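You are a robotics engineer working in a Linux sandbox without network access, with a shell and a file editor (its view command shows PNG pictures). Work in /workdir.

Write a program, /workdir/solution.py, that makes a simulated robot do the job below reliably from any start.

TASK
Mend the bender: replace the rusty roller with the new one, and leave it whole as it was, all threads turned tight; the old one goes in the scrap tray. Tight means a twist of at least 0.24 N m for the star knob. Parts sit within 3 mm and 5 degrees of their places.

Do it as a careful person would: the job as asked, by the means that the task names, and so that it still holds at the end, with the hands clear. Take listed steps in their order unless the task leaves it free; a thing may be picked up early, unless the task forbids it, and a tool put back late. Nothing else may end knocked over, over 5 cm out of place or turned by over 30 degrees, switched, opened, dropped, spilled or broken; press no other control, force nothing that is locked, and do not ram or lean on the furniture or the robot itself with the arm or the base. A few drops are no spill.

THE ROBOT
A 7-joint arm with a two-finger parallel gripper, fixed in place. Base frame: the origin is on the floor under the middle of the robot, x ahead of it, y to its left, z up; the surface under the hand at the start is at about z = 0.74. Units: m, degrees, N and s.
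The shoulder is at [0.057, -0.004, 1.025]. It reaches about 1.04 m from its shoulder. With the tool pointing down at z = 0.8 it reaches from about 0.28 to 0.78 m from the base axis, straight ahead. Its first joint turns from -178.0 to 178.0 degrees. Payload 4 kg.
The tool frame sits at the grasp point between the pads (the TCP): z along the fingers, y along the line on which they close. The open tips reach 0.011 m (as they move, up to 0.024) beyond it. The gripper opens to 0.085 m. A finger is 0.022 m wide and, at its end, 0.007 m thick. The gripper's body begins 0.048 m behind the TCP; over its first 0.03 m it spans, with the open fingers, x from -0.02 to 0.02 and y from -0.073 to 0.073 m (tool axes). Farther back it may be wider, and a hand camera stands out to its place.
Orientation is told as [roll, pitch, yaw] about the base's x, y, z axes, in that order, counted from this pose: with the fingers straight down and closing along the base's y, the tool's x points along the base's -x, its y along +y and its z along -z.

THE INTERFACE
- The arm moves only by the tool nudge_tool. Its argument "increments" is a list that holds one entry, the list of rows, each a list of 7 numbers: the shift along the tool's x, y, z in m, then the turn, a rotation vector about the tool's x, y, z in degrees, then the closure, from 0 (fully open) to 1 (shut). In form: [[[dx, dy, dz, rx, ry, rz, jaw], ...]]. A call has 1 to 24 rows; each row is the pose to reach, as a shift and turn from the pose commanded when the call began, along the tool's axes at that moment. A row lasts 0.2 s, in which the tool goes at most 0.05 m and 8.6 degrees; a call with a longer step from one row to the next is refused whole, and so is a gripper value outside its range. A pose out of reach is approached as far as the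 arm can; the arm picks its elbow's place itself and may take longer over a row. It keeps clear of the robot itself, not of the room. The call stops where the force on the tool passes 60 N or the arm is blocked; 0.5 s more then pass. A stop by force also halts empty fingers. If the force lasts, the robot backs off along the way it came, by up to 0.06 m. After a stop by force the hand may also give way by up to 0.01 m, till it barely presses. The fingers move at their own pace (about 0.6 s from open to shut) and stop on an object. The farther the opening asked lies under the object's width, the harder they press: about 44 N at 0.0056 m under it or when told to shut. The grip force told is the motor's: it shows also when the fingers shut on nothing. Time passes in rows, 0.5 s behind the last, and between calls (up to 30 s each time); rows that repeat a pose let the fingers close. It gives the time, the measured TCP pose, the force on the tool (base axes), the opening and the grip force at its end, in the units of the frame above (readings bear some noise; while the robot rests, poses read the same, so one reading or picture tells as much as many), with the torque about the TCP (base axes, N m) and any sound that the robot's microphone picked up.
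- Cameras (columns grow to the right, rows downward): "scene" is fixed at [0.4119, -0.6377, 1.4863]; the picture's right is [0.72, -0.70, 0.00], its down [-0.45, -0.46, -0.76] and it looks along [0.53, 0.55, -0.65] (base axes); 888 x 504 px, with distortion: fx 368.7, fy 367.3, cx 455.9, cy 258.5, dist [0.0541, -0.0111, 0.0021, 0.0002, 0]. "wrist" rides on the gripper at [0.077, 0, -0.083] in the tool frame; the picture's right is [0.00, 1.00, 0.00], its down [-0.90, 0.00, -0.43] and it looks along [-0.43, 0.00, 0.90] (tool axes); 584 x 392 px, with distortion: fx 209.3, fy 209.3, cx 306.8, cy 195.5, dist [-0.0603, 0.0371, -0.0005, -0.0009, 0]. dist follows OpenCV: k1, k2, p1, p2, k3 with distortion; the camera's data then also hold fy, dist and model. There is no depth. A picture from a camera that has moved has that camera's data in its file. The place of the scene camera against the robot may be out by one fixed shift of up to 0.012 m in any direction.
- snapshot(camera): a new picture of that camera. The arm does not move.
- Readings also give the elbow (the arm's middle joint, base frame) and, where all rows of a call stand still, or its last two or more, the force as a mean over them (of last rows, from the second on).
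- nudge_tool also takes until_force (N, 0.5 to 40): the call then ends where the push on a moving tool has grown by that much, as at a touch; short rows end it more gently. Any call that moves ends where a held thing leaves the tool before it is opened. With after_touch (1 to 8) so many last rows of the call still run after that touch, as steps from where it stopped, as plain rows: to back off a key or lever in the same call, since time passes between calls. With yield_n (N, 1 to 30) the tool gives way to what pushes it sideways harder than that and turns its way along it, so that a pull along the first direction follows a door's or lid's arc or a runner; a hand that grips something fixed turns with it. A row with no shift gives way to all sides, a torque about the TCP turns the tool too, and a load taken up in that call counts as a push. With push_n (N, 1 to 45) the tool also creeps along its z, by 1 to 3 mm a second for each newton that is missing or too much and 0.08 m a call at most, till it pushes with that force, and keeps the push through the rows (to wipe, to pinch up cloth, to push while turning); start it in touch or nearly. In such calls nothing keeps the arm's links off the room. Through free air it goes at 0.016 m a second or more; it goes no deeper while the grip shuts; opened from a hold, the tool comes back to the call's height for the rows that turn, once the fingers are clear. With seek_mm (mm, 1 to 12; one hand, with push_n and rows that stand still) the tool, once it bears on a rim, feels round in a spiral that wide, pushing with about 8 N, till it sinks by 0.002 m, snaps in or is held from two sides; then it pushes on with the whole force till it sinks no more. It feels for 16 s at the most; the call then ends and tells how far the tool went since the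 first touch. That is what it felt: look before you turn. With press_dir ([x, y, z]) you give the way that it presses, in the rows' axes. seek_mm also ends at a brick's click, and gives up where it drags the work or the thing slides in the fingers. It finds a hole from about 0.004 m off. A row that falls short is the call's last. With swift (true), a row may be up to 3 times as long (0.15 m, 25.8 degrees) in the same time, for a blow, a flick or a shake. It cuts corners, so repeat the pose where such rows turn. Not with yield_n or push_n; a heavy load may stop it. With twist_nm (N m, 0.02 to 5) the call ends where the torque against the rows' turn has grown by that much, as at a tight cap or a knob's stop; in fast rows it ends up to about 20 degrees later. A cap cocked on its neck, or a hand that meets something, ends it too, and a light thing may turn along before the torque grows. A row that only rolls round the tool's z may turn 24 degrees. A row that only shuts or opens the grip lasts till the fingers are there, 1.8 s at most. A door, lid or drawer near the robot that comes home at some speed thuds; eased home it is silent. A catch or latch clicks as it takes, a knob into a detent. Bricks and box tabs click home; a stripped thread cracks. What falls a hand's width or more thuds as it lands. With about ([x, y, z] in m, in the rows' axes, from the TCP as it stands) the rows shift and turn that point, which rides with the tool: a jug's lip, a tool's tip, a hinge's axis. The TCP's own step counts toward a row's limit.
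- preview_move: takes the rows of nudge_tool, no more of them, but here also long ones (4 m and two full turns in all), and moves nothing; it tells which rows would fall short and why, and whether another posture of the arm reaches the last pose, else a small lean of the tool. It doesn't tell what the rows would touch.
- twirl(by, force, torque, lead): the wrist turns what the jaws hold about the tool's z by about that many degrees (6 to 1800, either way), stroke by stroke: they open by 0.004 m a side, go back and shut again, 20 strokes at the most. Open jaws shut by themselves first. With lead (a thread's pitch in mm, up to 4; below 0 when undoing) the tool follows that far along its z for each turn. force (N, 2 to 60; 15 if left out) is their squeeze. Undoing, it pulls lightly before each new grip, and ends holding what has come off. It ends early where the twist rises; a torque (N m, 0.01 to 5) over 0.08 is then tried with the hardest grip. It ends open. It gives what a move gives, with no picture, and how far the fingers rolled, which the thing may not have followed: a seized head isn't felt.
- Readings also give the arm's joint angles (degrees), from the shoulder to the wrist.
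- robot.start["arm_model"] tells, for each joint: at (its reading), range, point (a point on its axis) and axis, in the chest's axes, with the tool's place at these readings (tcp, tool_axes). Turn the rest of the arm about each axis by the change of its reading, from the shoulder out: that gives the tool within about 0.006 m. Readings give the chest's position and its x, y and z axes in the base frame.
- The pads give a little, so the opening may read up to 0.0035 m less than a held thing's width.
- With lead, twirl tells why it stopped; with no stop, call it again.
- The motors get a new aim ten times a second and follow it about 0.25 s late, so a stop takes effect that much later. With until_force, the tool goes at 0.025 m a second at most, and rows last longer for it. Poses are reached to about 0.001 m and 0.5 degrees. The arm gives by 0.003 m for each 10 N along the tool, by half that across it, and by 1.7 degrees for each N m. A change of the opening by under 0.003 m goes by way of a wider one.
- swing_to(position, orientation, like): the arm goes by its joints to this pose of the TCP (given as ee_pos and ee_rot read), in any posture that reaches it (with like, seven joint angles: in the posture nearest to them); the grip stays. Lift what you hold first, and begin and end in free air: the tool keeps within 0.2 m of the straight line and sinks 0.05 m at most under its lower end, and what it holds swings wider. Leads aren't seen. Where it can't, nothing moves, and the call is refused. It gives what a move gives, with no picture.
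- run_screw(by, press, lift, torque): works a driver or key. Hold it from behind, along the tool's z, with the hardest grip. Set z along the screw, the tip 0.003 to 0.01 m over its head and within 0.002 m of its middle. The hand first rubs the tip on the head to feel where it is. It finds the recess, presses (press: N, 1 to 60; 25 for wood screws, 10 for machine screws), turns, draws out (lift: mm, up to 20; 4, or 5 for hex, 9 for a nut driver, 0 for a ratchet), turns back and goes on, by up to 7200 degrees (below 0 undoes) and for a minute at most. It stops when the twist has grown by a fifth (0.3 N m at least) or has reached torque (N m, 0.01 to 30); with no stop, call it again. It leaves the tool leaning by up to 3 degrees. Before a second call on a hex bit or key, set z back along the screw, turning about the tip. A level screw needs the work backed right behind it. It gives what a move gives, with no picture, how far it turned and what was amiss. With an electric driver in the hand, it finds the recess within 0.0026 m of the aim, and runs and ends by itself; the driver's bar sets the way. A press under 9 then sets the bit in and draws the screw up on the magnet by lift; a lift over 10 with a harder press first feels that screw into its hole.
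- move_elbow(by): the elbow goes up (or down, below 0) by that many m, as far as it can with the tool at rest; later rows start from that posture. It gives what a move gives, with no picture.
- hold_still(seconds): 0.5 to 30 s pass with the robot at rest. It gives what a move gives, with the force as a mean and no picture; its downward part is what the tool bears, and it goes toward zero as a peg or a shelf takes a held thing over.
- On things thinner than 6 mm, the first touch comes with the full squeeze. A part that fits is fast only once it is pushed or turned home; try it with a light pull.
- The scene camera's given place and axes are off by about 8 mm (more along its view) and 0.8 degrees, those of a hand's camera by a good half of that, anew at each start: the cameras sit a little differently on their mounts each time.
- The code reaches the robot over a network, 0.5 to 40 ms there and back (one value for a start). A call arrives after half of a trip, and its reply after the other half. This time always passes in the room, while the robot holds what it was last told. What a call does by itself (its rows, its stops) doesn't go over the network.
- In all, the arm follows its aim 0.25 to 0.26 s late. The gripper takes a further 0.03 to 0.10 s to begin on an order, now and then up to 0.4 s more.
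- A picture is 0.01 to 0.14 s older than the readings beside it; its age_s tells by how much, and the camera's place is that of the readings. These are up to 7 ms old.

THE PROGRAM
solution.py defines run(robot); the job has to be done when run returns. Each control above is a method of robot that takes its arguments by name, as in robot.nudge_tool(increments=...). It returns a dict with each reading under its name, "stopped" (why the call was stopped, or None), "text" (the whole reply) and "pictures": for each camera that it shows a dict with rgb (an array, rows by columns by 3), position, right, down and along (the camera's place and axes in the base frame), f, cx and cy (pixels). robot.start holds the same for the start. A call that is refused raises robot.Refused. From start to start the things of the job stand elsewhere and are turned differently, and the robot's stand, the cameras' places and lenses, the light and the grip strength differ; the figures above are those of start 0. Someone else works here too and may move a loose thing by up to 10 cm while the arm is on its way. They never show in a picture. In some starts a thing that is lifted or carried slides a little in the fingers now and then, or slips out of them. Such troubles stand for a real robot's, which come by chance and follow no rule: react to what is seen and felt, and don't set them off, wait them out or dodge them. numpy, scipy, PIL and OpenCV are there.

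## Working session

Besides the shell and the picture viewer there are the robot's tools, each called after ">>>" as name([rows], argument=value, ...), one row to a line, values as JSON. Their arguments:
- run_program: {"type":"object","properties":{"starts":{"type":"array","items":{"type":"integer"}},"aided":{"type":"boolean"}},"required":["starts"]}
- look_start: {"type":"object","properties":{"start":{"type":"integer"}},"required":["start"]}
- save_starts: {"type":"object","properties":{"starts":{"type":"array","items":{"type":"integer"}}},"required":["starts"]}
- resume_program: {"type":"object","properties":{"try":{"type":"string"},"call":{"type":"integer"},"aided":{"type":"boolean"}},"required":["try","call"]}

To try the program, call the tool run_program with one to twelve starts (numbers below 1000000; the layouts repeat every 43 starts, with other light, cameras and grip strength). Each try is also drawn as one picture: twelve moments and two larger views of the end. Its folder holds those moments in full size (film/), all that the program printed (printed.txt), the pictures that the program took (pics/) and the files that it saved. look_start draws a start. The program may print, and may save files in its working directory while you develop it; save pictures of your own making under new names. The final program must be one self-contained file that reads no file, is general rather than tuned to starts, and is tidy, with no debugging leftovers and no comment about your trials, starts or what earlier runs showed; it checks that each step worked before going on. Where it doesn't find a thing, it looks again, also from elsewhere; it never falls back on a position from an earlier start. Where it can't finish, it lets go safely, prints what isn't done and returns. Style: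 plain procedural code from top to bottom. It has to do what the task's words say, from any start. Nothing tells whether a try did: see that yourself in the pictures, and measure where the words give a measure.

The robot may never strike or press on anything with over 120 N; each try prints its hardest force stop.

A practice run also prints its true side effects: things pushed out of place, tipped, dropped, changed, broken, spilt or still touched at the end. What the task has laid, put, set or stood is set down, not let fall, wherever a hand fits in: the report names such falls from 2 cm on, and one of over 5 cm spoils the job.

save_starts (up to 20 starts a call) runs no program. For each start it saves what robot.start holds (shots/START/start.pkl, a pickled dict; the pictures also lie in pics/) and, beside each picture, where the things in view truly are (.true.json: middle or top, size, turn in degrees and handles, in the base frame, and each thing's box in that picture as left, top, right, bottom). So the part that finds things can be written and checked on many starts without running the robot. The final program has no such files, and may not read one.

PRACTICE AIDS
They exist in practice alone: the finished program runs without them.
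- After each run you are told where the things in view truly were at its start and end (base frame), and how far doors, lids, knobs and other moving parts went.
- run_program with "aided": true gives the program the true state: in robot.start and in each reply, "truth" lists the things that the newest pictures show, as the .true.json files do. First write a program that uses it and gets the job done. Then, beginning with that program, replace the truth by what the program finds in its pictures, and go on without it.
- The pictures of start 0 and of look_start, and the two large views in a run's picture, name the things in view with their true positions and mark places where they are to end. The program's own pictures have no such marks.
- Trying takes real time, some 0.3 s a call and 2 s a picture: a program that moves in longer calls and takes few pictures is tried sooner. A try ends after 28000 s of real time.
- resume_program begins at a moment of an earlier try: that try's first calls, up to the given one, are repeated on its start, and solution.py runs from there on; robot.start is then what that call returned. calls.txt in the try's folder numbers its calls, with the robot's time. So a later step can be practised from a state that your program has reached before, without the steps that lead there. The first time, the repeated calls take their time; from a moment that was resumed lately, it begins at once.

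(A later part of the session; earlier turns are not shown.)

```bash
cd /workdir; d=$(ls -d runs/* | tail -1); echo $d; cat $d/printed.txt | grep -v -E '^(chest|elbow|joint|ee_|time_s|force|torque|width|grasp|mean)' | cut -c1-230 | head -70
```

```text
runs/012_start1
 t 593.7 p [0.6347, -0.0217, 0.8565] r [0.2, 0.4, -89.9] F [-0.16, -0.1, -2.6] T [-0.17, 0.0, 0.01] w 0.0301 g 44.6 j [-12, 47, -18, 73, 14, 62, 83]  
grip t 594.6 p [0.6347, -0.0217, 0.8566] r [0.2, 0.4, -89.9] F [-0.13, -0.04, -0.68] T [-0.02, -0.04, 0.05] w 0.0417 g 0.3 j [-12, 47, -18, 73, 14, 62, 83]  
go t 595.6 p [0.6365, -0.007, 0.8906] r [0.1, -0.2, -89.9] F [-0.9, -0.4, -0.2] T [-0.03, -0.03, 0.0] w 0.0417 g 0.1 j [-10, 45, -18, 70, 14, 66, 81]  
    bar_on [([0.505, 0.013, 0.744], -85.0, 180)]
go t 597.4 p [0.5193, -0.0792, 0.8879] r [0.2, -0.2, -89.9] F [-0.38, -0.13, -0.14] T [0.01, -0.01, 0.0] w 0.0497 g 0.1 j [-23, 32, -20, 96, 13, 54, 88]  
    k1_over [([0.519, 0.16, 0.752], -102.0, 0), ([0.412, -0.133, 0.752], -56.0, 0)]
go t 601.2 p [0.5186, -0.0792, 0.7688] r [0.1, -0.2, -89.9] F [0.02, -0.19, 0.0] T [0.02, 0.02, 0.0] w 0.0497 g 0.0 j [-20, 44, -15, 102, 18, 36, 84]  
    k1_around [([0.519, 0.16, 0.752], -102.0, 0), ([0.412, -0.133, 0.752], -56.0, 0)]
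grip t 602.4 p [0.5193, -0.0795, 0.7719] r [0.2, -0.2, -89.9] F [-0.68, -0.2, 4.23] T [0.05, 0.02, 0.02] w 0.0 g 33.9 j [-20, 44, -15, 102, 18, 37, 84]  
    k1_grip [([0.519, 0.16, 0.752], -102.0, 0), ([0.412, -0.133, 0.752], -56.0, 0)]
lift t 607.8 p [0.5195, -0.0792, 0.8861] r [0.1, -0.2, -89.9] F [-0.4, -0.1, -0.7] T [-0.02, -0.01, -0.01] w 0.0 g 33.6 j [-23, 33, -20, 96, 14, 54, 88]  
lift t 608.5 p [0.5191, -0.0792, 0.8912] r [0.1, -0.2, -89.9] F [-0.3, 1.1, 0.5] T [-0.02, -0.02, -0.01] w 0.0 g 33.9 j [-23, 32, -20, 96, 13, 54, 88]  
weigh t 609.9 p [0.5192, -0.0792, 0.891] r [0.1, -0.2, -89.9] F [-0.07, 0.2, -0.25] T [0.0, -0.01, -0.03] w 0.0 g 33.7 j [-23, 32, -20, 96, 13, 54, 88]  
    k1_up [([0.519, 0.16, 0.752], -102.0, 0), ([0.412, -0.133, 0.752], -56.0, 0)]
OFFSET (0, 0.003)
go t 611.9 p [0.6392, -0.0286, 0.8664] r [0.0, -0.2, -89.9] F [-0.02, 0.08, 0.2] T [0.01, 0.02, -0.02] w 0.0 g 33.8 j [-12, 47, -18, 71, 15, 64, 83]  
down t 614.1 p [0.6383, -0.0294, 0.8566] r [0.1, -0.2, -89.9] F [-0.4, 0.1, 0.4] T [0.0, -0.03, 0.04] w 0.0 g 33.9 j [-12, 48, -18, 72, 15, 62, 83] stopped in row 8: TOUCH 
    k0 [([0.519, 0.16, 0.752], -102.0, 0), ([0.412, -0.133, 0.752], -56.0, 0)]
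go t 615.1 p [0.6374, -0.0296, 0.8649] r [0.1, -0.2, -89.8] F [-1.0, 0.3, -0.5] T [-0.01, 0.01, 0.01] w 0.0 g 33.7 j [-12, 47, -18, 72, 15, 63, 83]  
OFFSET (0, 0.002)
go t 616.2 p [0.6378, -0.0305, 0.8649] r [0.1, -0.2, -89.9] F [0.01, 0.32, 0.04] T [0.0, 0.02, 0.01] w 0.0 g 33.3 j [-12, 47, -18, 72, 15, 63, 83]  
down t 618.1 p [0.6381, -0.0305, 0.8566] r [0.1, -0.2, -89.9] F [-0.7, 0.1, 0.3] T [-0.04, 0.0, 0.01] w 0.0 g 33.3 j [-12, 48, -18, 72, 15, 62, 83] stopped in row 7: TOUCH 
    k1 [([0.519, 0.16, 0.752], -102.0, 0), ([0.412, -0.133, 0.752], -56.0, 0)]
go t 619.1 p [0.638, -0.0305, 0.8653] r [0.1, -0.2, -89.8] F [-0.4, -0.1, 0.2] T [0.01, 0.03, 0.02] w 0.0 g 33.9 j [-12, 47, -18, 72, 15, 64, 83]  
OFFSET (0, 0.001)
go t 620.2 p [0.6375, -0.032, 0.8642] r [0.1, -0.2, -89.9] F [0.19, 0.34, -0.2] T [0.03, 0.02, -0.01] w 0.0 g 33.4 j [-12, 47, -18, 72, 15, 63, 83]  
down t 622.3 p [0.6383, -0.0314, 0.8566] r [0.1, -0.2, -89.9] F [-0.1, 0.4, 1.0] T [0.02, 0.02, 0.01] w 0.0 g 33.6 j [-12, 48, -18, 72, 15, 62, 83] stopped in row 8: TOUCH 
    k2 [([0.519, 0.16, 0.752], -102.0, 0), ([0.412, -0.133, 0.752], -56.0, 0)]
go t 623.3 p [0.6382, -0.0315, 0.8651] r [0.1, -0.2, -89.8] F [0.4, 1.2, 0.8] T [0.02, 0.0, 0.02] w 0.0 g 32.8 j [-12, 47, -18, 72, 15, 64, 83]  
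OFFSET (0.002, 0)
go t 624.4 p [0.64, -0.032, 0.8638] r [0.1, -0.2, -89.9] F [-0.09, -0.01, -0.04] T [0.0, -0.01, -0.04] w 0.0 g 33.5 j [-12, 47, -18, 71, 15, 64, 83]  
down t 626.5 p [0.6403, -0.0321, 0.8566] r [0.0, -0.2, -89.9] F [-0.9, -0.5, 1.5] T [-0.01, 0.04, -0.02] w 0.0 g 33.6 j [-12, 48, -18, 72, 15, 63, 83] stopped in row 8: TOUCH 
    k3 [([0.519, 0.16, 0.752], -102.0, 0), ([0.412, -0.133, 0.752], -56.0, 0)]
go t 627.5 p [0.6396, -0.032, 0.8656] r [0.1, -0.2, -89.9] F [0.1, -0.3, 0.0] T [0.01, 0.01, -0.01] w 0.0 g 33.5 j [-12, 47, -18, 71, 15, 64, 83]  
OFFSET (-0.002, 0)
go t 628.7 p [0.6361, -0.0315, 0.8657] r [0.1, -0.2, -89.9] F [-0.2, 0.34, 0.16] T [0.02, -0.01, 0.01] w 0.0 g 33.6 j [-12, 47, -18, 72, 15, 63, 83]  
down t 630.8 p [0.6359, -0.0318, 0.8566] r [0.1, -0.2, -89.9] F [-0.8, -0.5, 0.8] T [-0.03, -0.01, -0.04] w 0.0 g 33.7 j [-12, 47, -18, 73, 15, 62, 83] stopped in row 8: TOUCH 
    k4 [([0.519, 0.16, 0.752], -102.0, 0), ([0.412, -0.133, 0.752], -56.0, 0)]
go t 631.8 p [0.6356, -0.0325, 0.8655] r [0.1, -0.2, -89.9] F [-1.0, 0.6, 0.1] T [0.01, -0.01, 0.02] w 0.0 g 33.7 j [-13, 47, -18, 72, 15, 63, 83]  
OFFSET (0, 0)
go t 633.0 p [0.6374, -0.0331, 0.8653] r [0.1, -0.2, -89.9] F [-0.22, -0.04, 0.07] T [0.0, -0.03, 0.01] w 0.0 g 33.4 j [-13, 47, -18, 72, 15, 64, 83]  
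down t 635.0 p [0.6375, -0.0323, 0.8564] r [0.1, -0.2, -89.9] F [-0.6, -0.2, 0.8] T [0.01, 0.04, 0.0] w 0.0 g 33.5 j [-12, 48, -18, 72, 15, 62, 83] stopped in row 8: TOUCH 
    k5 [([0.519, 0.16, 0.752], -102.0, 0), ([0.412, -0.133, 0.752], -56.0, 0)]
seek t 652.2 p [0.6378, -0.0324, 0.8564] r [0.7, 0.0, -90.0] F [1.76, 1.22, 7.92] T [0.06, -0.04, -0.01] w 0.0 g 33.5 j [-13, 47, -18, 73, 15, 61, 83]  
      {'the tool went since the first touch': [0.0001, -0.0002, 0.0]}
press t 653.4 p [0.6377, -0.0324, 0.8564] r [0.9, 0.1, -90.0] F [2.82, 1.98, 8.81] T [0.03, -0.07, 0.04] w 0.0 g 33.6 j [-13, 47, -18, 73, 15, 61, 83]  
stroke t 657.2 p [0.6366, -0.0335, 0.8568] r [-0.3, -0.4, 54.1] F [0.9, 1.8, 10.4] T [0.04, -0.05, 0.03] w 0.0 g 33.7 j [26, 59, 66, 75, -53, 78, -88]  
    k1_0 [([0.519, 0.16, 0.752], -102.0, 0), ([0.412, -0.133, 0.752], -56.0, 0)]
back t 662.6 p [0.6377, -0.0343, 0.8494] r [0.6, 0.0, -90.1] F [6.3, -0.6, -0.4] T [-0.05, -0.25, 0.04] w 0.0077 g 45.0 j [-32, 65, -69, 72, 60, 79, 57]  
stroke t 663.4 p [0.6377, -0.0341, 0.8494] r [0.5, -0.1, -91.8] F [-0.3, 0.6, 0.1] T [0.01, -0.18, -0.21] w 0.0077 g 44.9 j [-31, 64, -68, 72, 59, 79, 55] stopped in row 1: the torque grew by the amount asked; the commanded pose i
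    k1_1 [([0.519, 0.16, 0.752], -102.0, 0), ([0.412, -0.133, 0.752], -56.0, 0)]
tight t 664.6 p [0.6377, -0.0341, 0.8494] r [0.4, -0.1, -94.0] F [-0.22, -0.01, 0.41] T [-0.07, -0.06, 0.28] w 0.0077 g 44.5 j [-31, 64, -68, 72, 58, 79, 53]  
tight t 665.7 p [0.6377, -0.0339, 0.8494] r [0.3, -0.2, -97.0] F [0.44, 0.2, -0.16] T [-0.09, -0.02, 0.2] w 0.0077 g 44.9 j [-31, 64, -67, 72, 58, 79, 51]  
tight t 666.9 p [0.6376, -0.0339, 0.8494] r [0.4, -0.1, -100.1] F [0.35, 0.32, 0.62] T [0.01, -0.18, 0.12] w 0.0077 g 45.2 j [-31, 64, -67, 72, 58, 78, 48]  
tight t 668.0 p [0.6376, -0.0338, 0.8494] r [0.4, -0.1, -103.1] F [2.51, 0.62, -0.05] T [-0.02, 0.22, 0.18] w 0.0074 g 44.6 j [-31, 63, -66, 72, 57, 78, 45]  
tight t 669.2 p [0.6379, -0.0338, 0.8493] r [0.5, -0.1, -105.8] F [2.97, 0.75, 0.33] T [0.02, 0.18, 0.3] w 0.0074 g 44.7 j [-31, 63, -65, 72, 56, 77, 42]  
tight t 670.3 p [0.6379, -0.0336, 0.8493] r [0.4, -0.2, -109.0] F [1.23, 0.26, 0.18] T [0.01, 0.05, 0.35] w 0.0078 g 44.8 j [-30, 63, -65, 72, 56, 77, 39]  
tight t 671.4 p [0.6379, -0.0335, 0.8493] r [0.5, -0.1, -111.8] F [0.76, 0.03, 0.11] T [-0.06, -0.08, 0.31] w 0.0078 g 44.6 j [-30, 62, -64, 72, 55, 77, 37]  
tight t 672.6 p [0.6378, -0.0335, 0.8493] r [0.8, 0.2, -114.9] F [3.16, 0.74, 0.01] T [-0.12, 0.18, 0.06] w 0.0078 g 45.0 j [-31, 62, -65, 73, 56, 76, 33]  
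    k1_tight [([0.519, 0.16, 0.752], -102.0, 0), ([0.412, -0.133, 0.752], -56.0, 0)]
```

```bash
cd /workdir; cat > vis0.py <<'E'
import numpy as np, cv2, pickle
from scipy.spatial.transform import Rotation as Rot
def load(f): return pickle.load(open(f,'rb'))
def cam(pic,cal=np.zeros(6)):
    A=np.array([pic['right'],pic['down'],pic['along']],float).T
    U,_,Vt=np.linalg.svd(A); A=U@Vt
    return np.array(pic['position'])+A@cal[:3], A@Rot.from_rotvec(cal[3:]).as_matrix()
def project(pic,P,cal=np.zeros(6)):
    C,A=cam(pic,cal)
    q=(np.asarray(P)-C)@A
    z=np.maximum(q[...,2],1e-6)
    x,y=q[...,0]/z,q[...,1]/z
    k1,k2,p1,p2,k3=pic['dist']
    r2=x*x+y*y
    s=1+r2*(k1+r2*(k2+r2*k3))
    u=(x*s+2*p1*x*y+p2*(r2+2*x*x))*pic['f']+pic['cx']
    v=(y*s+p1*(r2+2*y*y)+2*p2*x*y)*pic['fy']+pic['cy']
    out=np.stack([u,v],-1); out[r2>4]=-1000
    return out
def ortho(pic,z,c,half,res,cal=np.zeros(6)):
    g=np.arange(-half,half+1e-9,res)
    X,Y=np.meshgrid(c[0]+g,c[1]-g)
    uv=project(pic,np.stack([X,Y,X*0+z],-1),cal).astype(np.float32)
    return cv2.remap(pic['rgb'],uv[...,0],uv[...,1],cv2.INTER_CUBIC)
E
python3 - <<'E'
import sys; sys.path.insert(0,'/workdir')
from vis0 import *
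ims=[]
for f in ['005_start1/a1','006_start1/b0','009_start1/bar_over','010_start1/post_side']:
    d=load(f'/workdir/runs/{f}.pkl')
    im=ortho(d['pic'],0.752,(0.68,0.025),0.14,0.00035)[...,::-1].copy()
    for k in range(-14,15,2):
        p=int(round((k/100+0.14)/0.00035))
        cv2.line(im,(p,0),(p,8),(0,255,0)); cv2.putText(im,'%.2f'%(0.68+k/100),(p-15,20),0,0.35,(0,255,0))
        cv2.line(im,(0,p),(8,p),(0,255,0)); cv2.putText(im,'%.2f'%(-k/100),(10,p+4),0,0.35,(0,255,0))
    ims.append(im)
    print({k:v for k,v in d['pic'].items() if k!='rgb'})
cv2.imwrite('/workdir/v/g.png',np.vstack([np.hstack(ims[:2]),np.hstack(ims[2:])]))
E
python3 - <<'E'
import pickle,numpy as np
R0=np.diag([-1.,1,-1])
for s in range(43):
    d=pickle.load(open(f'/workdir/shots/{s}/start.pkl','rb')); p=d['pictures']['wrist']; q=d['pictures']['scene']
    print(s,np.round(R0@(p['position']-d['ee_pos']),3),np.round(R0@p['along'],2),np.round(R0@p['right'],2),p['f'],p['cx'],p['cy'],p['dist'],q['f'],q['model'])
E
```

```text
{'position': array([0.5621, 0.0233, 0.9742]), 'right': array([-1.2e-03,  1.0e+00,  9.0e-04]), 'down': array([9.034e-01, 7.000e-04, 4.287e-01]), 'along': array([ 0.4287,  0.0012, -0.9034]), 'f': 209.3, 'cx': 306.8, 'cy': 195.5, 'fy': 209.3, 'dist': array([-0.0603,  0.0371, -0.0005, -0.0009,  0.    ]), 'model': 'radial', 'age_s': 0.047}
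{'position': array([0.5513, 0.1004, 1.0842]), 'right': array([1.e+00, 6.e-04, 9.e-04]), 'down': array([ 2.000e-04, -9.045e-01,  4.264e-01]), 'along': array([ 0.001 , -0.4264, -0.9045]), 'f': 209.3, 'cx': 306.8, 'cy': 195.5, 'fy': 209.3, 'dist': array([-0.0603,  0.0371, -0.0005, -0.0009,  0.    ]), 'model': 'radial', 'age_s': 0.018}
{'position': array([0.6366, 0.0987, 0.9739]), 'right': array([ 1.    , -0.0027,  0.0025]), 'down': array([-0.0035, -0.904 ,  0.4276]), 'along': array([ 0.0012, -0.4276, -0.904 ]), 'f': 209.3, 'cx': 306.8, 'cy': 195.5, 'fy': 209.3, 'dist': array([-0.0603,  0.0371, -0.0005, -0.0009,  0.    ]), 'model': 'radial', 'age_s': 0.034}
{'position': array([0.5997, 0.0426, 0.9528]), 'right': array([ 1.e+00, -1.e-04, -7.e-04]), 'down': array([ 2.000e-04, -9.011e-01,  4.335e-01]), 'along': array([-7.000e-04, -4.335e-01, -9.011e-01]), 'f': 209.3, 'cx': 306.8, 'cy': 195.5, 'fy': 209.3, 'dist': array([-0.0603,  0.0371, -0.0005, -0.0009,  0.    ]), 'model': 'radial', 'age_s': 0.027}
0 [ 0.075  0.001 -0.084] [-0.43 -0.    0.9 ] [0. 1. 0.] 209.3 306.8 195.5 [-0.0603  0.0371 -0.0005 -0.0009  0.    ] 368.7 radial
1 [ 0.076 -0.001 -0.084] [-0.43  0.    0.9 ] [ 0.  1. -0.] 209.3 306.8 195.5 [-0.0603  0.0371 -0.0005 -0.0009  0.    ] 319.7 radial
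2 [ 0.076  0.001 -0.084] [-0.43  0.    0.9 ] [ 0.  1. -0.] 209.3 306.8 195.5 [-0.0603  0.0371 -0.0005 -0.0009  0.    ] 363.1 radial
3 [ 0.077  0.001 -0.084] [-0.43  0.    0.9 ] [-0.  1. -0.] 209.3 306.8 195.5 [-0.0603  0.0371 -0.0005 -0.0009  0.    ] 325.6 radial
4 [ 0.075  0.    -0.084] [-0.43  0.    0.9 ] [-0.  1. -0.] 209.3 306.8 195.5 [-0.0603  0.0371 -0.0005 -0.0009  0.    ] 376.8 radial
5 [ 0.076  0.    -0.084] [-0.43  0.    0.9 ] [-0.  1. -0.] 209.3 306.8 195.5 [-0.0603  0.0371 -0.0005 -0.0009  0.    ] 376.8 radial
6 [ 0.076 -0.    -0.084] [-0.43  0.    0.9 ] [-0.  1. -0.] 209.3 306.8 195.5 [-0.0603  0.0371 -0.0005 -0.0009  0.    ] 343.8 radial
7 [ 0.078 -0.001 -0.083] [-0.43 -0.    0.9 ] [-0.  1.  0.] 209.3 306.8 195.5 [-0.0603  0.0371 -0.0005 -0.0009  0.    ] 313.5 radial
8 [ 0.078 -0.001 -0.084] [-0.43 -0.    0.9 ] [-0.  1.  0.] 209.3 306.8 195.5 [-0.0603  0.0371 -0.0005 -0.0009  0.    ] 285.1 radial
9 [ 0.076  0.001 -0.084] [-0.43  0.    0.9 ] [ 0.  1. -0.] 209.3 306.8 195.5 [-0.0603  0.0371 -0.0005 -0.0009  0.    ] 362.7 radial
10 [ 0.077  0.001 -0.083] [-0.43  0.    0.9 ] [0. 1. 0.] 209.3 306.8 195.5 [-0.0603  0.0371 -0.0005 -0.0009  0.    ] 382.2 radial
11 [ 0.079  0.    -0.084] [-0.43  0.    0.9 ] [-0.  1. -0.] 209.3 306.8 195.5 [-0.0603  0.0371 -0.0005 -0.0009  0.    ] 307.4 radial
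12 [ 0.078 -0.    -0.084] [-0.43  0.    0.9 ] [ 0.  1. -0.] 209.3 306.8 195.5 [-0.0603  0.0371 -0.0005 -0.0009  0.    ] 394.6 radial
13 [ 0.078 -0.002 -0.084] [-0.43  0.    0.9 ] [0. 1. 0.] 209.3 306.8 195.5 [-0.0603  0.0371 -0.0005 -0.0009  0.    ] 390.7 radial
14 [ 0.077  0.001 -0.083] [-0.43  0.    0.9 ] [ 0.  1. -0.] 209.3 306.8 195.5 [-0.0603  0.0371 -0.0005 -0.0009  0.    ] 343.9 radial
15 [ 0.075 -0.001 -0.084] [-0.43 -0.    0.9 ] [0. 1. 0.] 209.3 306.8 195.5 [-0.0603  0.0371 -0.0005 -0.0009  0.    ] 347.8 radial
16 [ 0.078  0.001 -0.084] [-0.43 -0.    0.9 ] [-0.  1.  0.] 209.3 306.8 195.5 [-0.0603  0.0371 -0.0005 -0.0009  0.    ] 309.0 radial
17 [ 0.076 -0.001 -0.084] [-0.43 -0.    0.9 ] [-0.  1.  0.] 209.3 306.8 195.5 [-0.0603  0.0371 -0.0005 -0.0009  0.    ] 391.6 radial
18 [ 0.075 -0.001 -0.084] [-0.43  0.    0.9 ] [ 0.  1. -0.] 209.3 306.8 195.5 [-0.0603  0.0371 -0.0005 -0.0009  0.    ] 271.0 radial
19 [ 0.078  0.    -0.084] [-0.43  0.    0.9 ] [0. 1. 0.] 209.3 306.8 195.5 [-0.0603  0.0371 -0.0005 -0.0009  0.    ] 402.0 radial
20 [ 0.076  0.001 -0.084] [-0.43 -0.    0.9 ] [-0.  1.  0.] 209.3 306.8 195.5 [-0.0603  0.0371 -0.0005 -0.0009  0.    ] 414.8 radial
21 [ 0.076  0.    -0.084] [-0.43  0.    0.9 ] [-0.  1. -0.] 209.3 306.8 195.5 [-0.0603  0.0371 -0.0005 -0.0009  0.    ] 341.5 radial
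22 [ 0.077 -0.002 -0.084] [-0.43 -0.    0.9 ] [0. 1. 0.] 209.3 306.8 195.5 [-0.0603  0.0371 -0.0005 -0.0009  0.    ] 374.1 radial
23 [ 0.076 -0.001 -0.084] [-0.43  0.    0.9 ] [ 0.  1. -0.] 209.3 306.8 195.5 [-0.0603  0.0371 -0.0005 -0.0009  0.    ] 403.7 radial
24 [ 0.078  0.002 -0.083] [-0.43 -0.    0.9 ] [0. 1. 0.] 209.3 306.8 195.5 [-0.0603  0.0371 -0.0005 -0.0009  0.    ] 348.8 radial
25 [ 0.078 -0.001 -0.084] [-0.43 -0.    0.9 ] [0. 1. 0.] 209.3 306.8 195.5 [-0.0603  0.0371 -0.0005 -0.0009  0.    ] 338.1 radial
26 [ 0.077 -0.001 -0.084] [-0.43  0.    0.9 ] [ 0.  1. -0.] 209.3 306.8 195.5 [-0.0603  0.0371 -0.0005 -0.0009  0.    ] 306.0 radial
27 [ 0.077  0.002 -0.084] [-0.43  0.    0.9 ] [ 0.  1. -0.] 209.3 306.8 195.5 [-0.0603  0.0371 -0.0005 -0.0009  0.    ] 385.6 radial
28 [ 0.077  0.002 -0.083] [-0.43 -0.    0.9 ] [0. 1. 0.] 209.3 306.8 195.5 [-0.0603  0.0371 -0.0005 -0.0009  0.    ] 391.2 radial
29 [ 0.078  0.001 -0.084] [-0.43  0.    0.9 ] [ 0.  1. -0.] 209.3 306.8 195.5 [-0.0603  0.0371 -0.0005 -0.0009  0.    ] 411.6 radial
30 [ 0.077 -0.001 -0.084] [-0.43 -0.    0.9 ] [-0.  1.  0.] 209.3 306.8 195.5 [-0.0603  0.0371 -0.0005 -0.0009  0.    ] 304.6 radial
31 [ 0.076  0.001 -0.084] [-0.43 -0.    0.9 ] [0. 1. 0.] 209.3 306.8 195.5 [-0.0603  0.0371 -0.0005 -0.0009  0.    ] 285.2 radial
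32 [ 0.078  0.001 -0.084] [-0.43 -0.    0.9 ] [-0.  1.  0.] 209.3 306.8 195.5 [-0.0603  0.0371 -0.0005 -0.0009  0.    ] 325.1 radial
33 [ 0.076 -0.002 -0.084] [-0.43 -0.    0.9 ] [-0.  1.  0.] 209.3 306.8 195.5 [-0.0603  0.0371 -0.0005 -0.0009  0.    ] 349.1 radial
34 [ 0.078 -0.002 -0.084] [-0.43  0.    0.9 ] [-0.  1. -0.] 209.3 306.8 195.5 [-0.0603  0.0371 -0.0005 -0.0009  0.    ] 271.0 radial
35 [ 0.078  0.001 -0.084] [-0.43  0.    0.9 ] [ 0.  1. -0.] 209.3 306.8 195.5 [-0.0603  0.0371 -0.0005 -0.0009  0.    ] 339.2 radial
36 [ 0.076  0.001 -0.084] [-0.43  0.    0.9 ] [0. 1. 0.] 209.3 306.8 195.5 [-0.0603  0.0371 -0.0005 -0.0009  0.    ] 391.2 radial
37 [ 0.076  0.    -0.083] [-0.43  0.    0.9 ] [ 0.  1. -0.] 209.3 306.8 195.5 [-0.0603  0.0371 -0.0005 -0.0009  0.    ] 378.0 radial
38 [ 0.076  0.002 -0.084] [-0.43 -0.    0.9 ] [-0.  1. -0.] 209.3 306.8 195.5 [-0.0603  0.0371 -0.0005 -0.0009  0.    ] 326.5 radial
39 [ 0.078  0.    -0.084] [-0.43  0.    0.9 ] [ 0.  1. -0.] 209.3 306.8 195.5 [-0.0603  0.0371 -0.0005 -0.0009  0.    ] 304.9 radial
40 [ 0.078  0.001 -0.084] [-0.43 -0.    0.9 ] [-0.  1.  0.] 209.3 306.8 195.5 [-0.0603  0.0371 -0.0005 -0.0009  0.    ] 385.0 radial
41 [ 0.076  0.002 -0.084] [-0.43  0.    0.9 ] [ 0.  1. -0.] 209.3 306.8 195.5 [-0.0603  0.0371 -0.0005 -0.0009  0.    ] 328.9 radial
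42 [ 0.078  0.001 -0.084] [-0.43  0.    0.9 ] [ 0.  1. -0.] 209.3 306.8 195.5 [-0.0603  0.0371 -0.0005 -0.0009  0.    ] 422.2 radial
```

View /workdir/v/g.png

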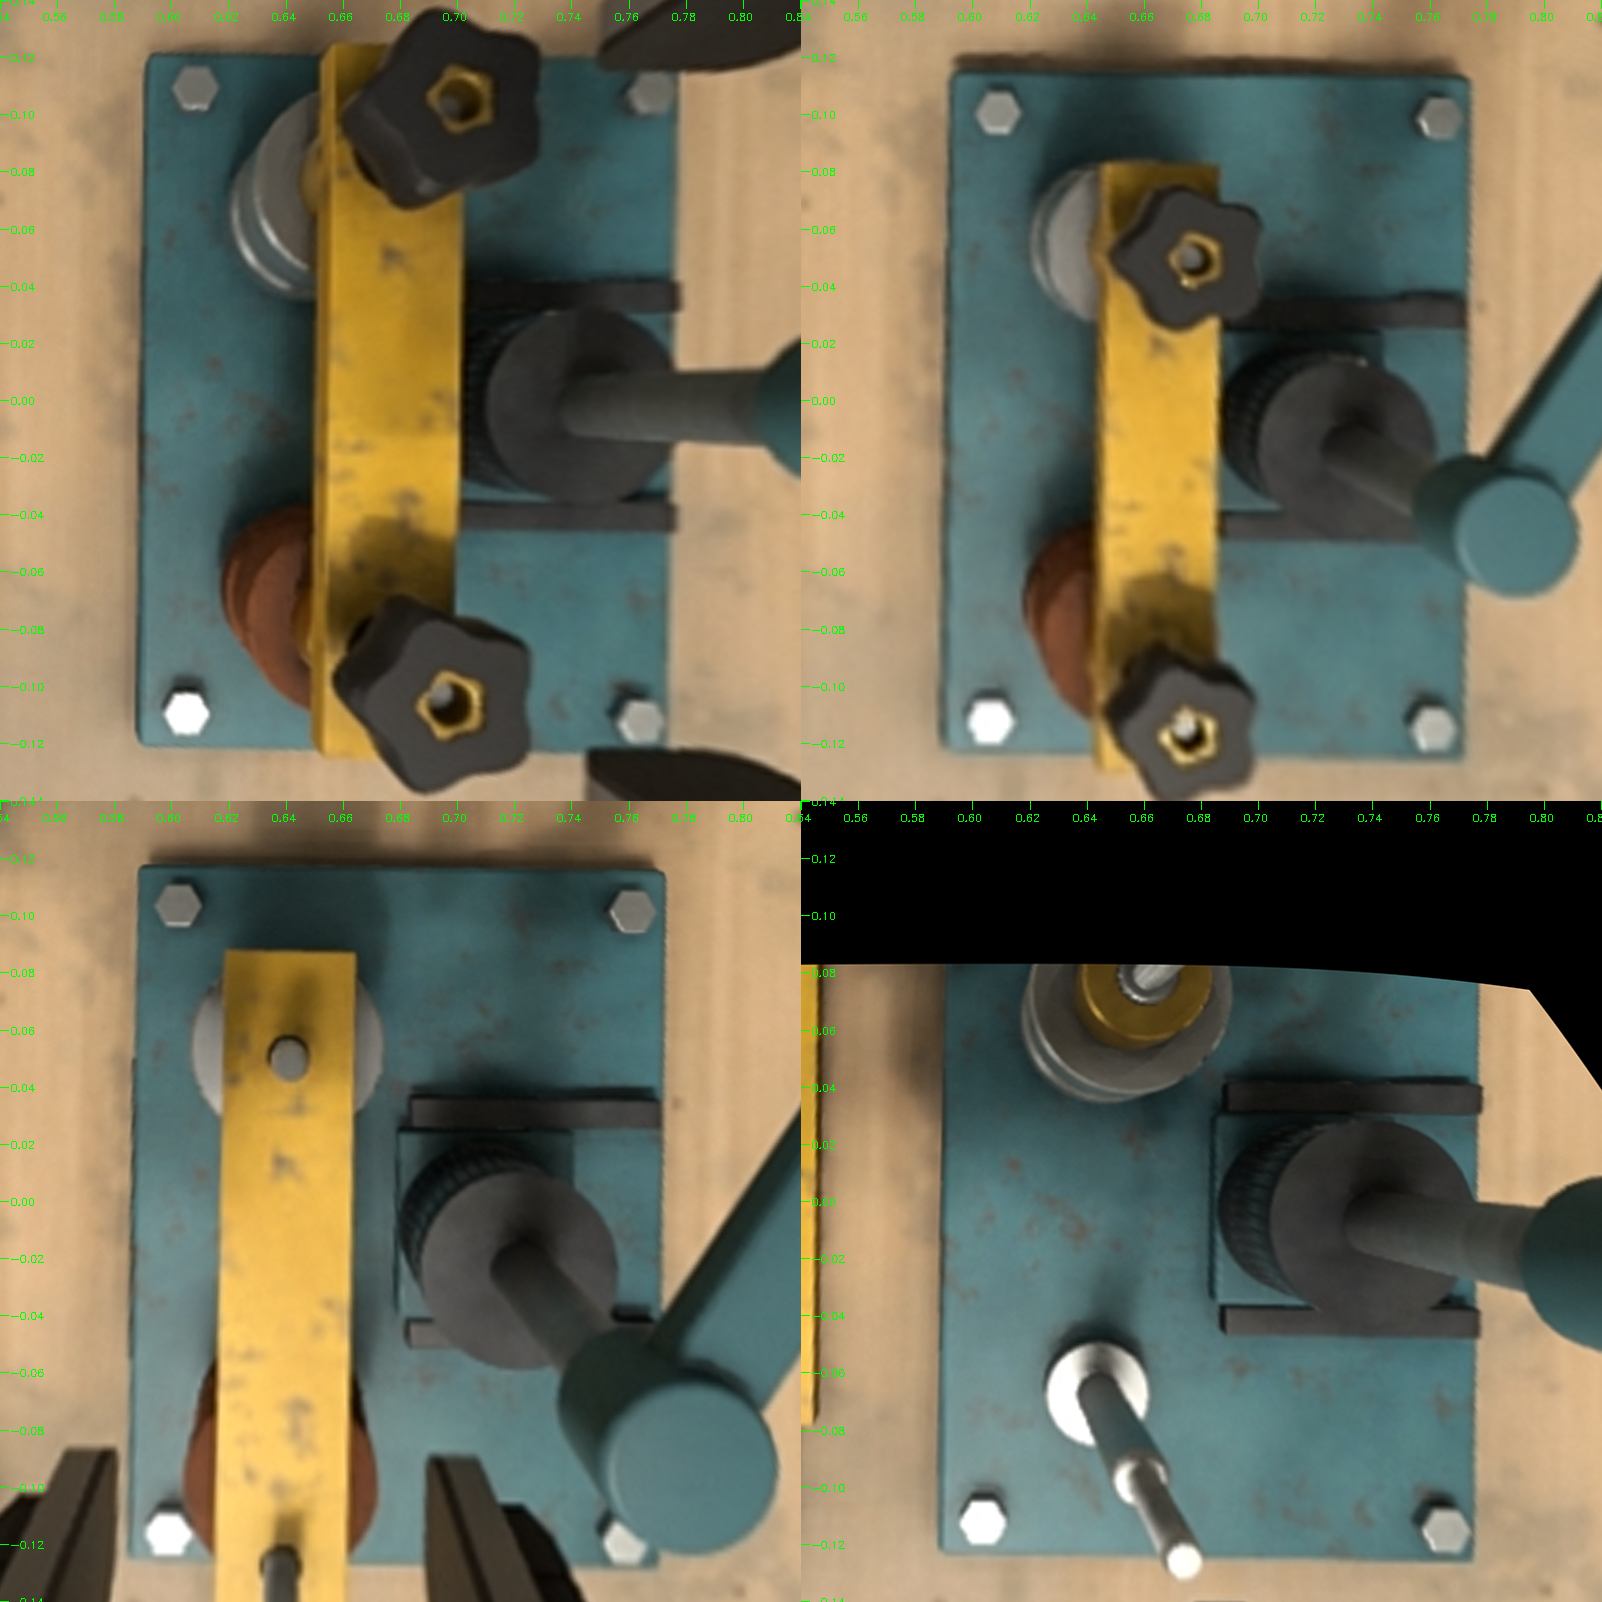

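```bash
cd /workdir; cat > lib2.py <<'E'
import numpy as np, cv2, pickle
from scipy.spatial.transform import Rotation as Rot
R0=np.diag([-1.,1.,-1.])
S={}
def V(*a): return np.array(a,float)
def orient(roll=0,pitch=0,yaw=0):
    return Rot.from_euler('xyz',[roll,pitch,yaw],degrees=True).as_matrix()@R0
def pose(r=None):
    r=r or S['r']
    return np.array(r['ee_pos'],float),orient(*r['ee_rot'])
def note(r,tag='',sync=False):
    S['r']=r
    if sync or 'cmd' not in S: S['cmd']=pose(r)
    print(tag,'t',r['time_s'],'p',r['ee_pos'],'r',r['ee_rot'],'F',r.get('mean force',r['force']),'T',r['torque'],'w',r['width'],'g',r['grasp_force'],'j',[round(x) for x in r.get('joint angles')][2::4],(r['stopped'] or '')[:120].replace('the force on the tool changed by as much as was asked; the commanded pose now lies on the row','TOUCH'))
    known={"joints allow a turn about the tool's z of",'stopped','text','time_s','ee_pos','ee_rot','force','mean force','torque','width','grasp_force','joint angles','elbow','chest position','chest axes','truth','pictures','arm_model'}
    ex={k:v for k,v in r.items() if k not in known and not k.startswith('stopped')}
    if ex: print('     ',ex)
    return r
def rows_(robot,rows,tag='rows',**kw):
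    rows=[[float(x) for x in row] for row in rows]
    p,Q=S['cmd']; l=np.array(rows[-1])
    r=robot.nudge_tool(increments=[rows],**kw)
    Q1=Q@Rot.from_rotvec(l[3:6],degrees=True).as_matrix(); a=np.array(kw.get('about',[0,0,0]))
    S['cmd']=(p+Q@l[:3]+Q@a-Q1@a,Q1); S['jaw']=l[6]
    note(r,tag,sync='push_n' in kw or 'yield_n' in kw or bool(r['stopped']))
    if r['stopped'] and "row's line" in r['stopped'] and np.linalg.norm(l[:3])>0:
        d=Q@l[:3]; u=d/np.linalg.norm(d)
        S['cmd']=(p+u*((pose()[0]-p)@u),Q)
    return r
def yaw_now():
    p,Q=S['cmd']; y=Rot.from_matrix(Q@R0).as_euler('xyz',degrees=True)[2]
    g=np.degrees(np.arctan2(p[1],p[0]-0.06))-180+S['r']['joint angles'][6]
    return y+360*round((g-y)/360)
def go(robot,p,yaw,jaw=None,step=0.04,tag='go',hold=0,**kw):
    if jaw is not None: S['jaw']=jaw
    p=np.array(p,float)
    while True:
        p0,Q=S['cmd']; y0=yaw_now()
        n=max(1,int(np.ceil(max(np.linalg.norm(p-p0)/step,abs(yaw-y0)/8))))
        m=min(n,24-hold,20 if abs(yaw-y0)>160 else 24)
        rows=[[*(Q.T@(p-p0)*k/n),*Rot.from_matrix(Q.T@orient(0,0,y0+(yaw-y0)*k/n)).as_rotvec(degrees=True),S['jaw']] for k in range(1,m+1)]
        if m==n: rows+=[rows[-1]]*hold
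        r=rows_(robot,rows,tag,**kw)
        if r['stopped']: return r
        if m==n:
            if np.linalg.norm(pose()[0]-p)>0.003 and abs(r['force'][2])<6 and tag!='fix':
                S['cmd']=pose(); return go(robot,p,yaw,step=step,tag='fix',hold=max(hold,2))
            return r
def snap(robot,name,cam='wrist',show=None):
    r=robot.snapshot(camera=cam)
    pic=r['pictures'][cam]
    pickle.dump(dict(pic=pic,ee_pos=S['r']['ee_pos'],ee_rot=S['r']['ee_rot'],width=S['r']['width'],truth=r.get('truth')),open(name+'.pkl','wb'))
    cv2.imwrite(name+'.png',pic['rgb'][...,::-1])
    if show: print('   ',name,[(t['centre'],t['yaw'],t['tilt']) for t in tr(r,show)])
    return r
def tr(r,name):
    return [t for t in r.get('truth',[]) if t['name']==name]
def grip(robot,jaw):
    return rows_(robot,[[0,0,0,0,0,0,jaw]],'grip')
def J(w): return 1-w/0.0853
def survey(robot):
    note(robot.start); S['jaw']=0
    b=tr(robot.start,'bridge bar')[0]
    phi=b['yaw']+90; c=np.array(b['centre']); c[2]=0
    M=Rot.from_euler('z',phi,degrees=True).as_matrix()
    for i,(q,y) in enumerate([((-0.12,0.20,1.04),-90),((-0.10,-0.2,1.02),-90),((0.0,0.03,0.96),-270),((-0.03,0.0,0.97),-180),((-0.08,-0.02,0.94),-90),((0.02,-0.02,0.94),-90)]):
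        go(robot,c+M@q,phi+y,hold=3)
        snap(robot,f'cal{i}')
    return c,M,phi
E
cat lib2.py > solution.py; cat >> solution.py <<'E'
def run(robot):
    c,M,phi=survey(robot)
    A=c+M@[0,-0.058,0]
    y0=phi-270-18+0
    op=J(0.047)
    go(robot,A+[0,0,0.89],y0,jaw=op,hold=2)
    go(robot,A+[0,0,0.843],y0,step=0.015,hold=2)
    snap(robot,'kA_at',show='star knob')
    for i in range(14):
        rows=[] if i==0 else [[0,0,0,0,0,0,op]]+[[0,0,0,0,0,24*k,op] for k in range(1,10)]
        a=216 if i else 0
        rows+=[[0,0,0,0,0,a,1]]+[[0,0,0,0,0,a-24*k,1] for k in range(1,10)]+[[0,0,-0.00075,0,0,a-216,1]]
        r=rows_(robot,rows,'stroke')
        if i>=8:
            z=pose()[0][2]
            r=rows_(robot,[[0,0,-0.005,0,0,0,1]]*3,'pull')
            if pose()[0][2]-z>0.003: break
            r=rows_(robot,[[0,0,0.005,0,0,0,1]],'back')
    y1=y0+216
    go(robot,A+[0,0,0.872],y1,step=0.004,until_force=8)
    snap(robot,'kA_off',show='star knob')
    go(robot,A+[0,0,0.872],phi-90)
    y1=phi-90
    for i,off in enumerate([(0,0.003),(0,0.002),(0,0.0012),(0.002,0),(0.0012,0),(-0.0012,0),(0,-0.0012),(0.0025,0)]):
        print('OFFSET',off)
        p=A+M@[*off,0]
        go(robot,p+[0,0,0.866],y1,hold=2,step=0.03)
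        go(robot,p+[0,0,0.84],y1,step=0.002,until_force=5,tag='down')
        print('    err',np.round(M.T@(pose()[0]-A),4))
        if i%2: snap(robot,f'k{i}',show='star knob')
        if i<7: go(robot,p+[0,0,0.866],y1,step=0.005)
    if pose()[0][2]>0.857:
        r=rows_(robot,[[0]*6+[1]]*3,'seek',push_n=8,seek_mm=3)
    rows_(robot,[[0,0,0.0005,0,0,0,1]]*3,'press')
    for i in range(14):
        r=rows_(robot,[[0,0,0,0,0,24*k,1] for k in range(1,10)],'stroke',twist_nm=0.15)
        if i%3==0 or r['stopped']: snap(robot,f'k1_{i}',show='star knob')
        if r['stopped']: break
        rows_(robot,[[0,0,0,0,0,0,op]]+[[0,0,0,0,0,-24*k,op] for k in range(1,10)]+[[0,0,0.00075,0,0,-216,op],[0,0,0.00075,0,0,-216,1]],'back')
    for i in range(10):
        r=rows_(robot,[[0,0,0,0,0,3,1]]*3,'tight')
        if abs(r['torque'][2])>0.5: break
    snap(robot,'k1_tight',show='star knob')
E
```

```text
(no output)
```

>>> run_program(starts=[40], aided=true)

```text
start 40: the program ran to its end; ended at 264 s after 100 calls; force stops 0; side effects: rr knob1 is still touched; picture: runs/013_start40/film.png
truly, at the start (base frame, m): roller middle [0.439, -0.463, 0.776], turned -135.0 degrees; brass collar middle [0.439, -0.463, 0.799], turned -135.0 degrees; roller middle [0.625, -0.463, 0.756], turned 75.0 degrees; brass collar middle [0.357, -0.545, 0.799], turned -135.0 degrees; bridge bar middle [0.398, -0.504, 0.811], turned -135.0 degrees; star knob middle [0.439, -0.463, 0.827], turned -135.0 degrees; star knob middle [0.357, -0.545, 0.827], turned -135.0 degrees; rusty roller middle [0.357, -0.545, 0.776], turned -135.0 degrees; scrap tray top [0.172, -0.745, 0.744], turned -135.0 degrees; scrap tray middle [0.172, -0.745, 0.757], turned -135.0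 degrees
truly, at the end (base frame, m): roller middle [0.439, -0.463, 0.776], turned -135.0 degrees; brass collar middle [0.439, -0.463, 0.799], turned -135.0 degrees; roller middle [0.625, -0.463, 0.756], turned 75.0 degrees; brass collar middle [0.357, -0.545, 0.799], turned -135.0 degrees; bridge bar middle [0.398, -0.504, 0.811], turned -135.0 degrees; star knob middle [0.439, -0.463, 0.827], turned -135.0 degrees; star knob middle [0.357, -0.545, 0.827], turned -178.0 degrees; rusty roller middle [0.357, -0.545, 0.776], turned -135.0 degrees; scrap tray top [0.172, -0.745, 0.744], turned -135.0 degrees; bender crank middle [0.476, -0.54, 0.823], turned to 0.0 degrees (shut 0.0, open 360.0); scrap tray middle [0.172, -0.745, 0.757], turned -135.0 degrees; bender leaflet middle [0.375, -0.901, 0.873], turned -134.0 degrees
truly, parts that move: bender crank turns from 0 (shut) to 360 (open) degrees: 0 at the start, 0 to 0 on the way, 0 at the end
77, -0.5445, 0.8452] r [-0.1, 0.0, -135.1] F [-2.4, 1.1, 0.4] T [-0.06, -0.09, -0.02] w 0.0356 g 39.7 j [-57, 80] 
stroke t 237.6 p [0.3566, -0.5451, 0.8446] r [-0.2, 0.0, 8.7] F [-3.8, -1.1, 0.1] T [-0.05, 0.03, 0.03] w 0.0356 g 39.8 j [59, -82] 
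back t 243.7 p [0.3575, -0.5447, 0.8442] r [0.2, -0.1, -134.9] F [-0.1, 1.2, 1.8] T [0.0, 0.02, -0.02] w 0.0356 g 39.8 j [-57, 79] 
stroke t 247.2 p [0.3571, -0.5451, 0.8434] r [-0.1, 0.1, 9.0] F [-1.8, -1.9, 2.2] T [-0.01, 0.0, 0.02] w 0.0356 g 39.9 j [58, -82] 
    k1_9 [([0.439, -0.463, 0.827], -135.0, 0), ([0.357, -0.545, 0.827], -147.0, 0)]
back t 252.2 p [0.3577, -0.5447, 0.8424] r [0.1, 0.0, -135.0] F [-2.2, 2.6, 0.4] T [0.03, 0.0, -0.03] w 0.0356 g 39.6 j [-57, 79] 
stroke t 253.2 p [0.3579, -0.5448, 0.8423] r [0.0, 0.1, -149.3] F [1.3, 0.1, 0.6] T [-0.09, 0.1, -0.09] w 0.0351 g 39.9 j [-48, 69] stopped in row 2: the torque grew by the amount asked; the commanded pose is now the measured one
    k1_10 [([0.439, -0.463, 0.827], -135.0, 0), ([0.357, -0.545, 0.827], -157.0, 0)]
tight t 254.3 p [0.3579, -0.5448, 0.8423] r [0.0, 0.2, -152.0] F [-0.29, -0.27, 0.49] T [0.07, 0.02, 0.04] w 0.0351 g 40.2 j [-47, 66] 
tight t 255.5 p [0.3579, -0.5449, 0.8423] r [0.0, 0.2, -155.1] F [0.05, -0.25, 0.19] T [-0.03, -0.07, 0.05] w 0.0349 g 39.7 j [-46, 64] 
tight t 256.6 p [0.3577, -0.545, 0.8423] r [-0.1, 0.2, -158.1] F [-0.58, -0.16, 0.11] T [-0.12, 0.02, 0.16] w 0.0345 g 39.5 j [-46, 61] 
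tight t 257.7 p [0.3577, -0.545, 0.8423] r [-0.1, 0.3, -160.8] F [-0.05, -0.13, 0.51] T [-0.06, -0.01, 0.11] w 0.0345 g 39.7 j [-45, 59] 
tight t 258.8 p [0.3577, -0.545, 0.8423] r [-0.1, 0.4, -163.8] F [-0.16, -0.67, 0.64] T [-0.04, 0.01, 0.16] w 0.0345 g 39.9 j [-44, 56] 
tight t 260.0 p [0.3578, -0.5451, 0.8423] r [-0.1, 0.4, -166.6] F [-0.13, -0.27, 1.94] T [-0.19, -0.07, 0.35] w 0.0345 g 40.3 j [-44, 54] 
tight t 261.1 p [0.3578, -0.5451, 0.8422] r [-0.1, 0.3, -169.6] F [-0.01, -0.76, 0.85] T [0.34, -0.06, 0.12] w 0.0345 g 40.4 j [-43, 51] 
tight t 262.2 p [0.3578, -0.5451, 0.8422] r [-0.1, 0.4, -172.7] F [2.06, -2.57, 0.75] T [-0.39, -0.09, 0.41] w 0.034 g 40.2 j [-43, 48] 
tight t 263.3 p [0.3577, -0.5451, 0.8421] r [-0.2, 0.4, -175.6] F [0.46, -0.86, 0.54] T [0.39, -0.14, 0.32] w 0.034 g 39.7 j [-42, 45] 
tight t 264.4 p [0.3577, -0.5452, 0.842] r [-0.2, 0.3, -178.3] F [0.22, -0.73, 0.52] T [-0.47, 0.04, 0.64] w 0.034 g 39.6 j [-41, 43] 
    k1_tight [([0.439, -0.463, 0.827], -135.0, 0), ([0.357, -0.545, 0.827], -178.0, 0)]
```

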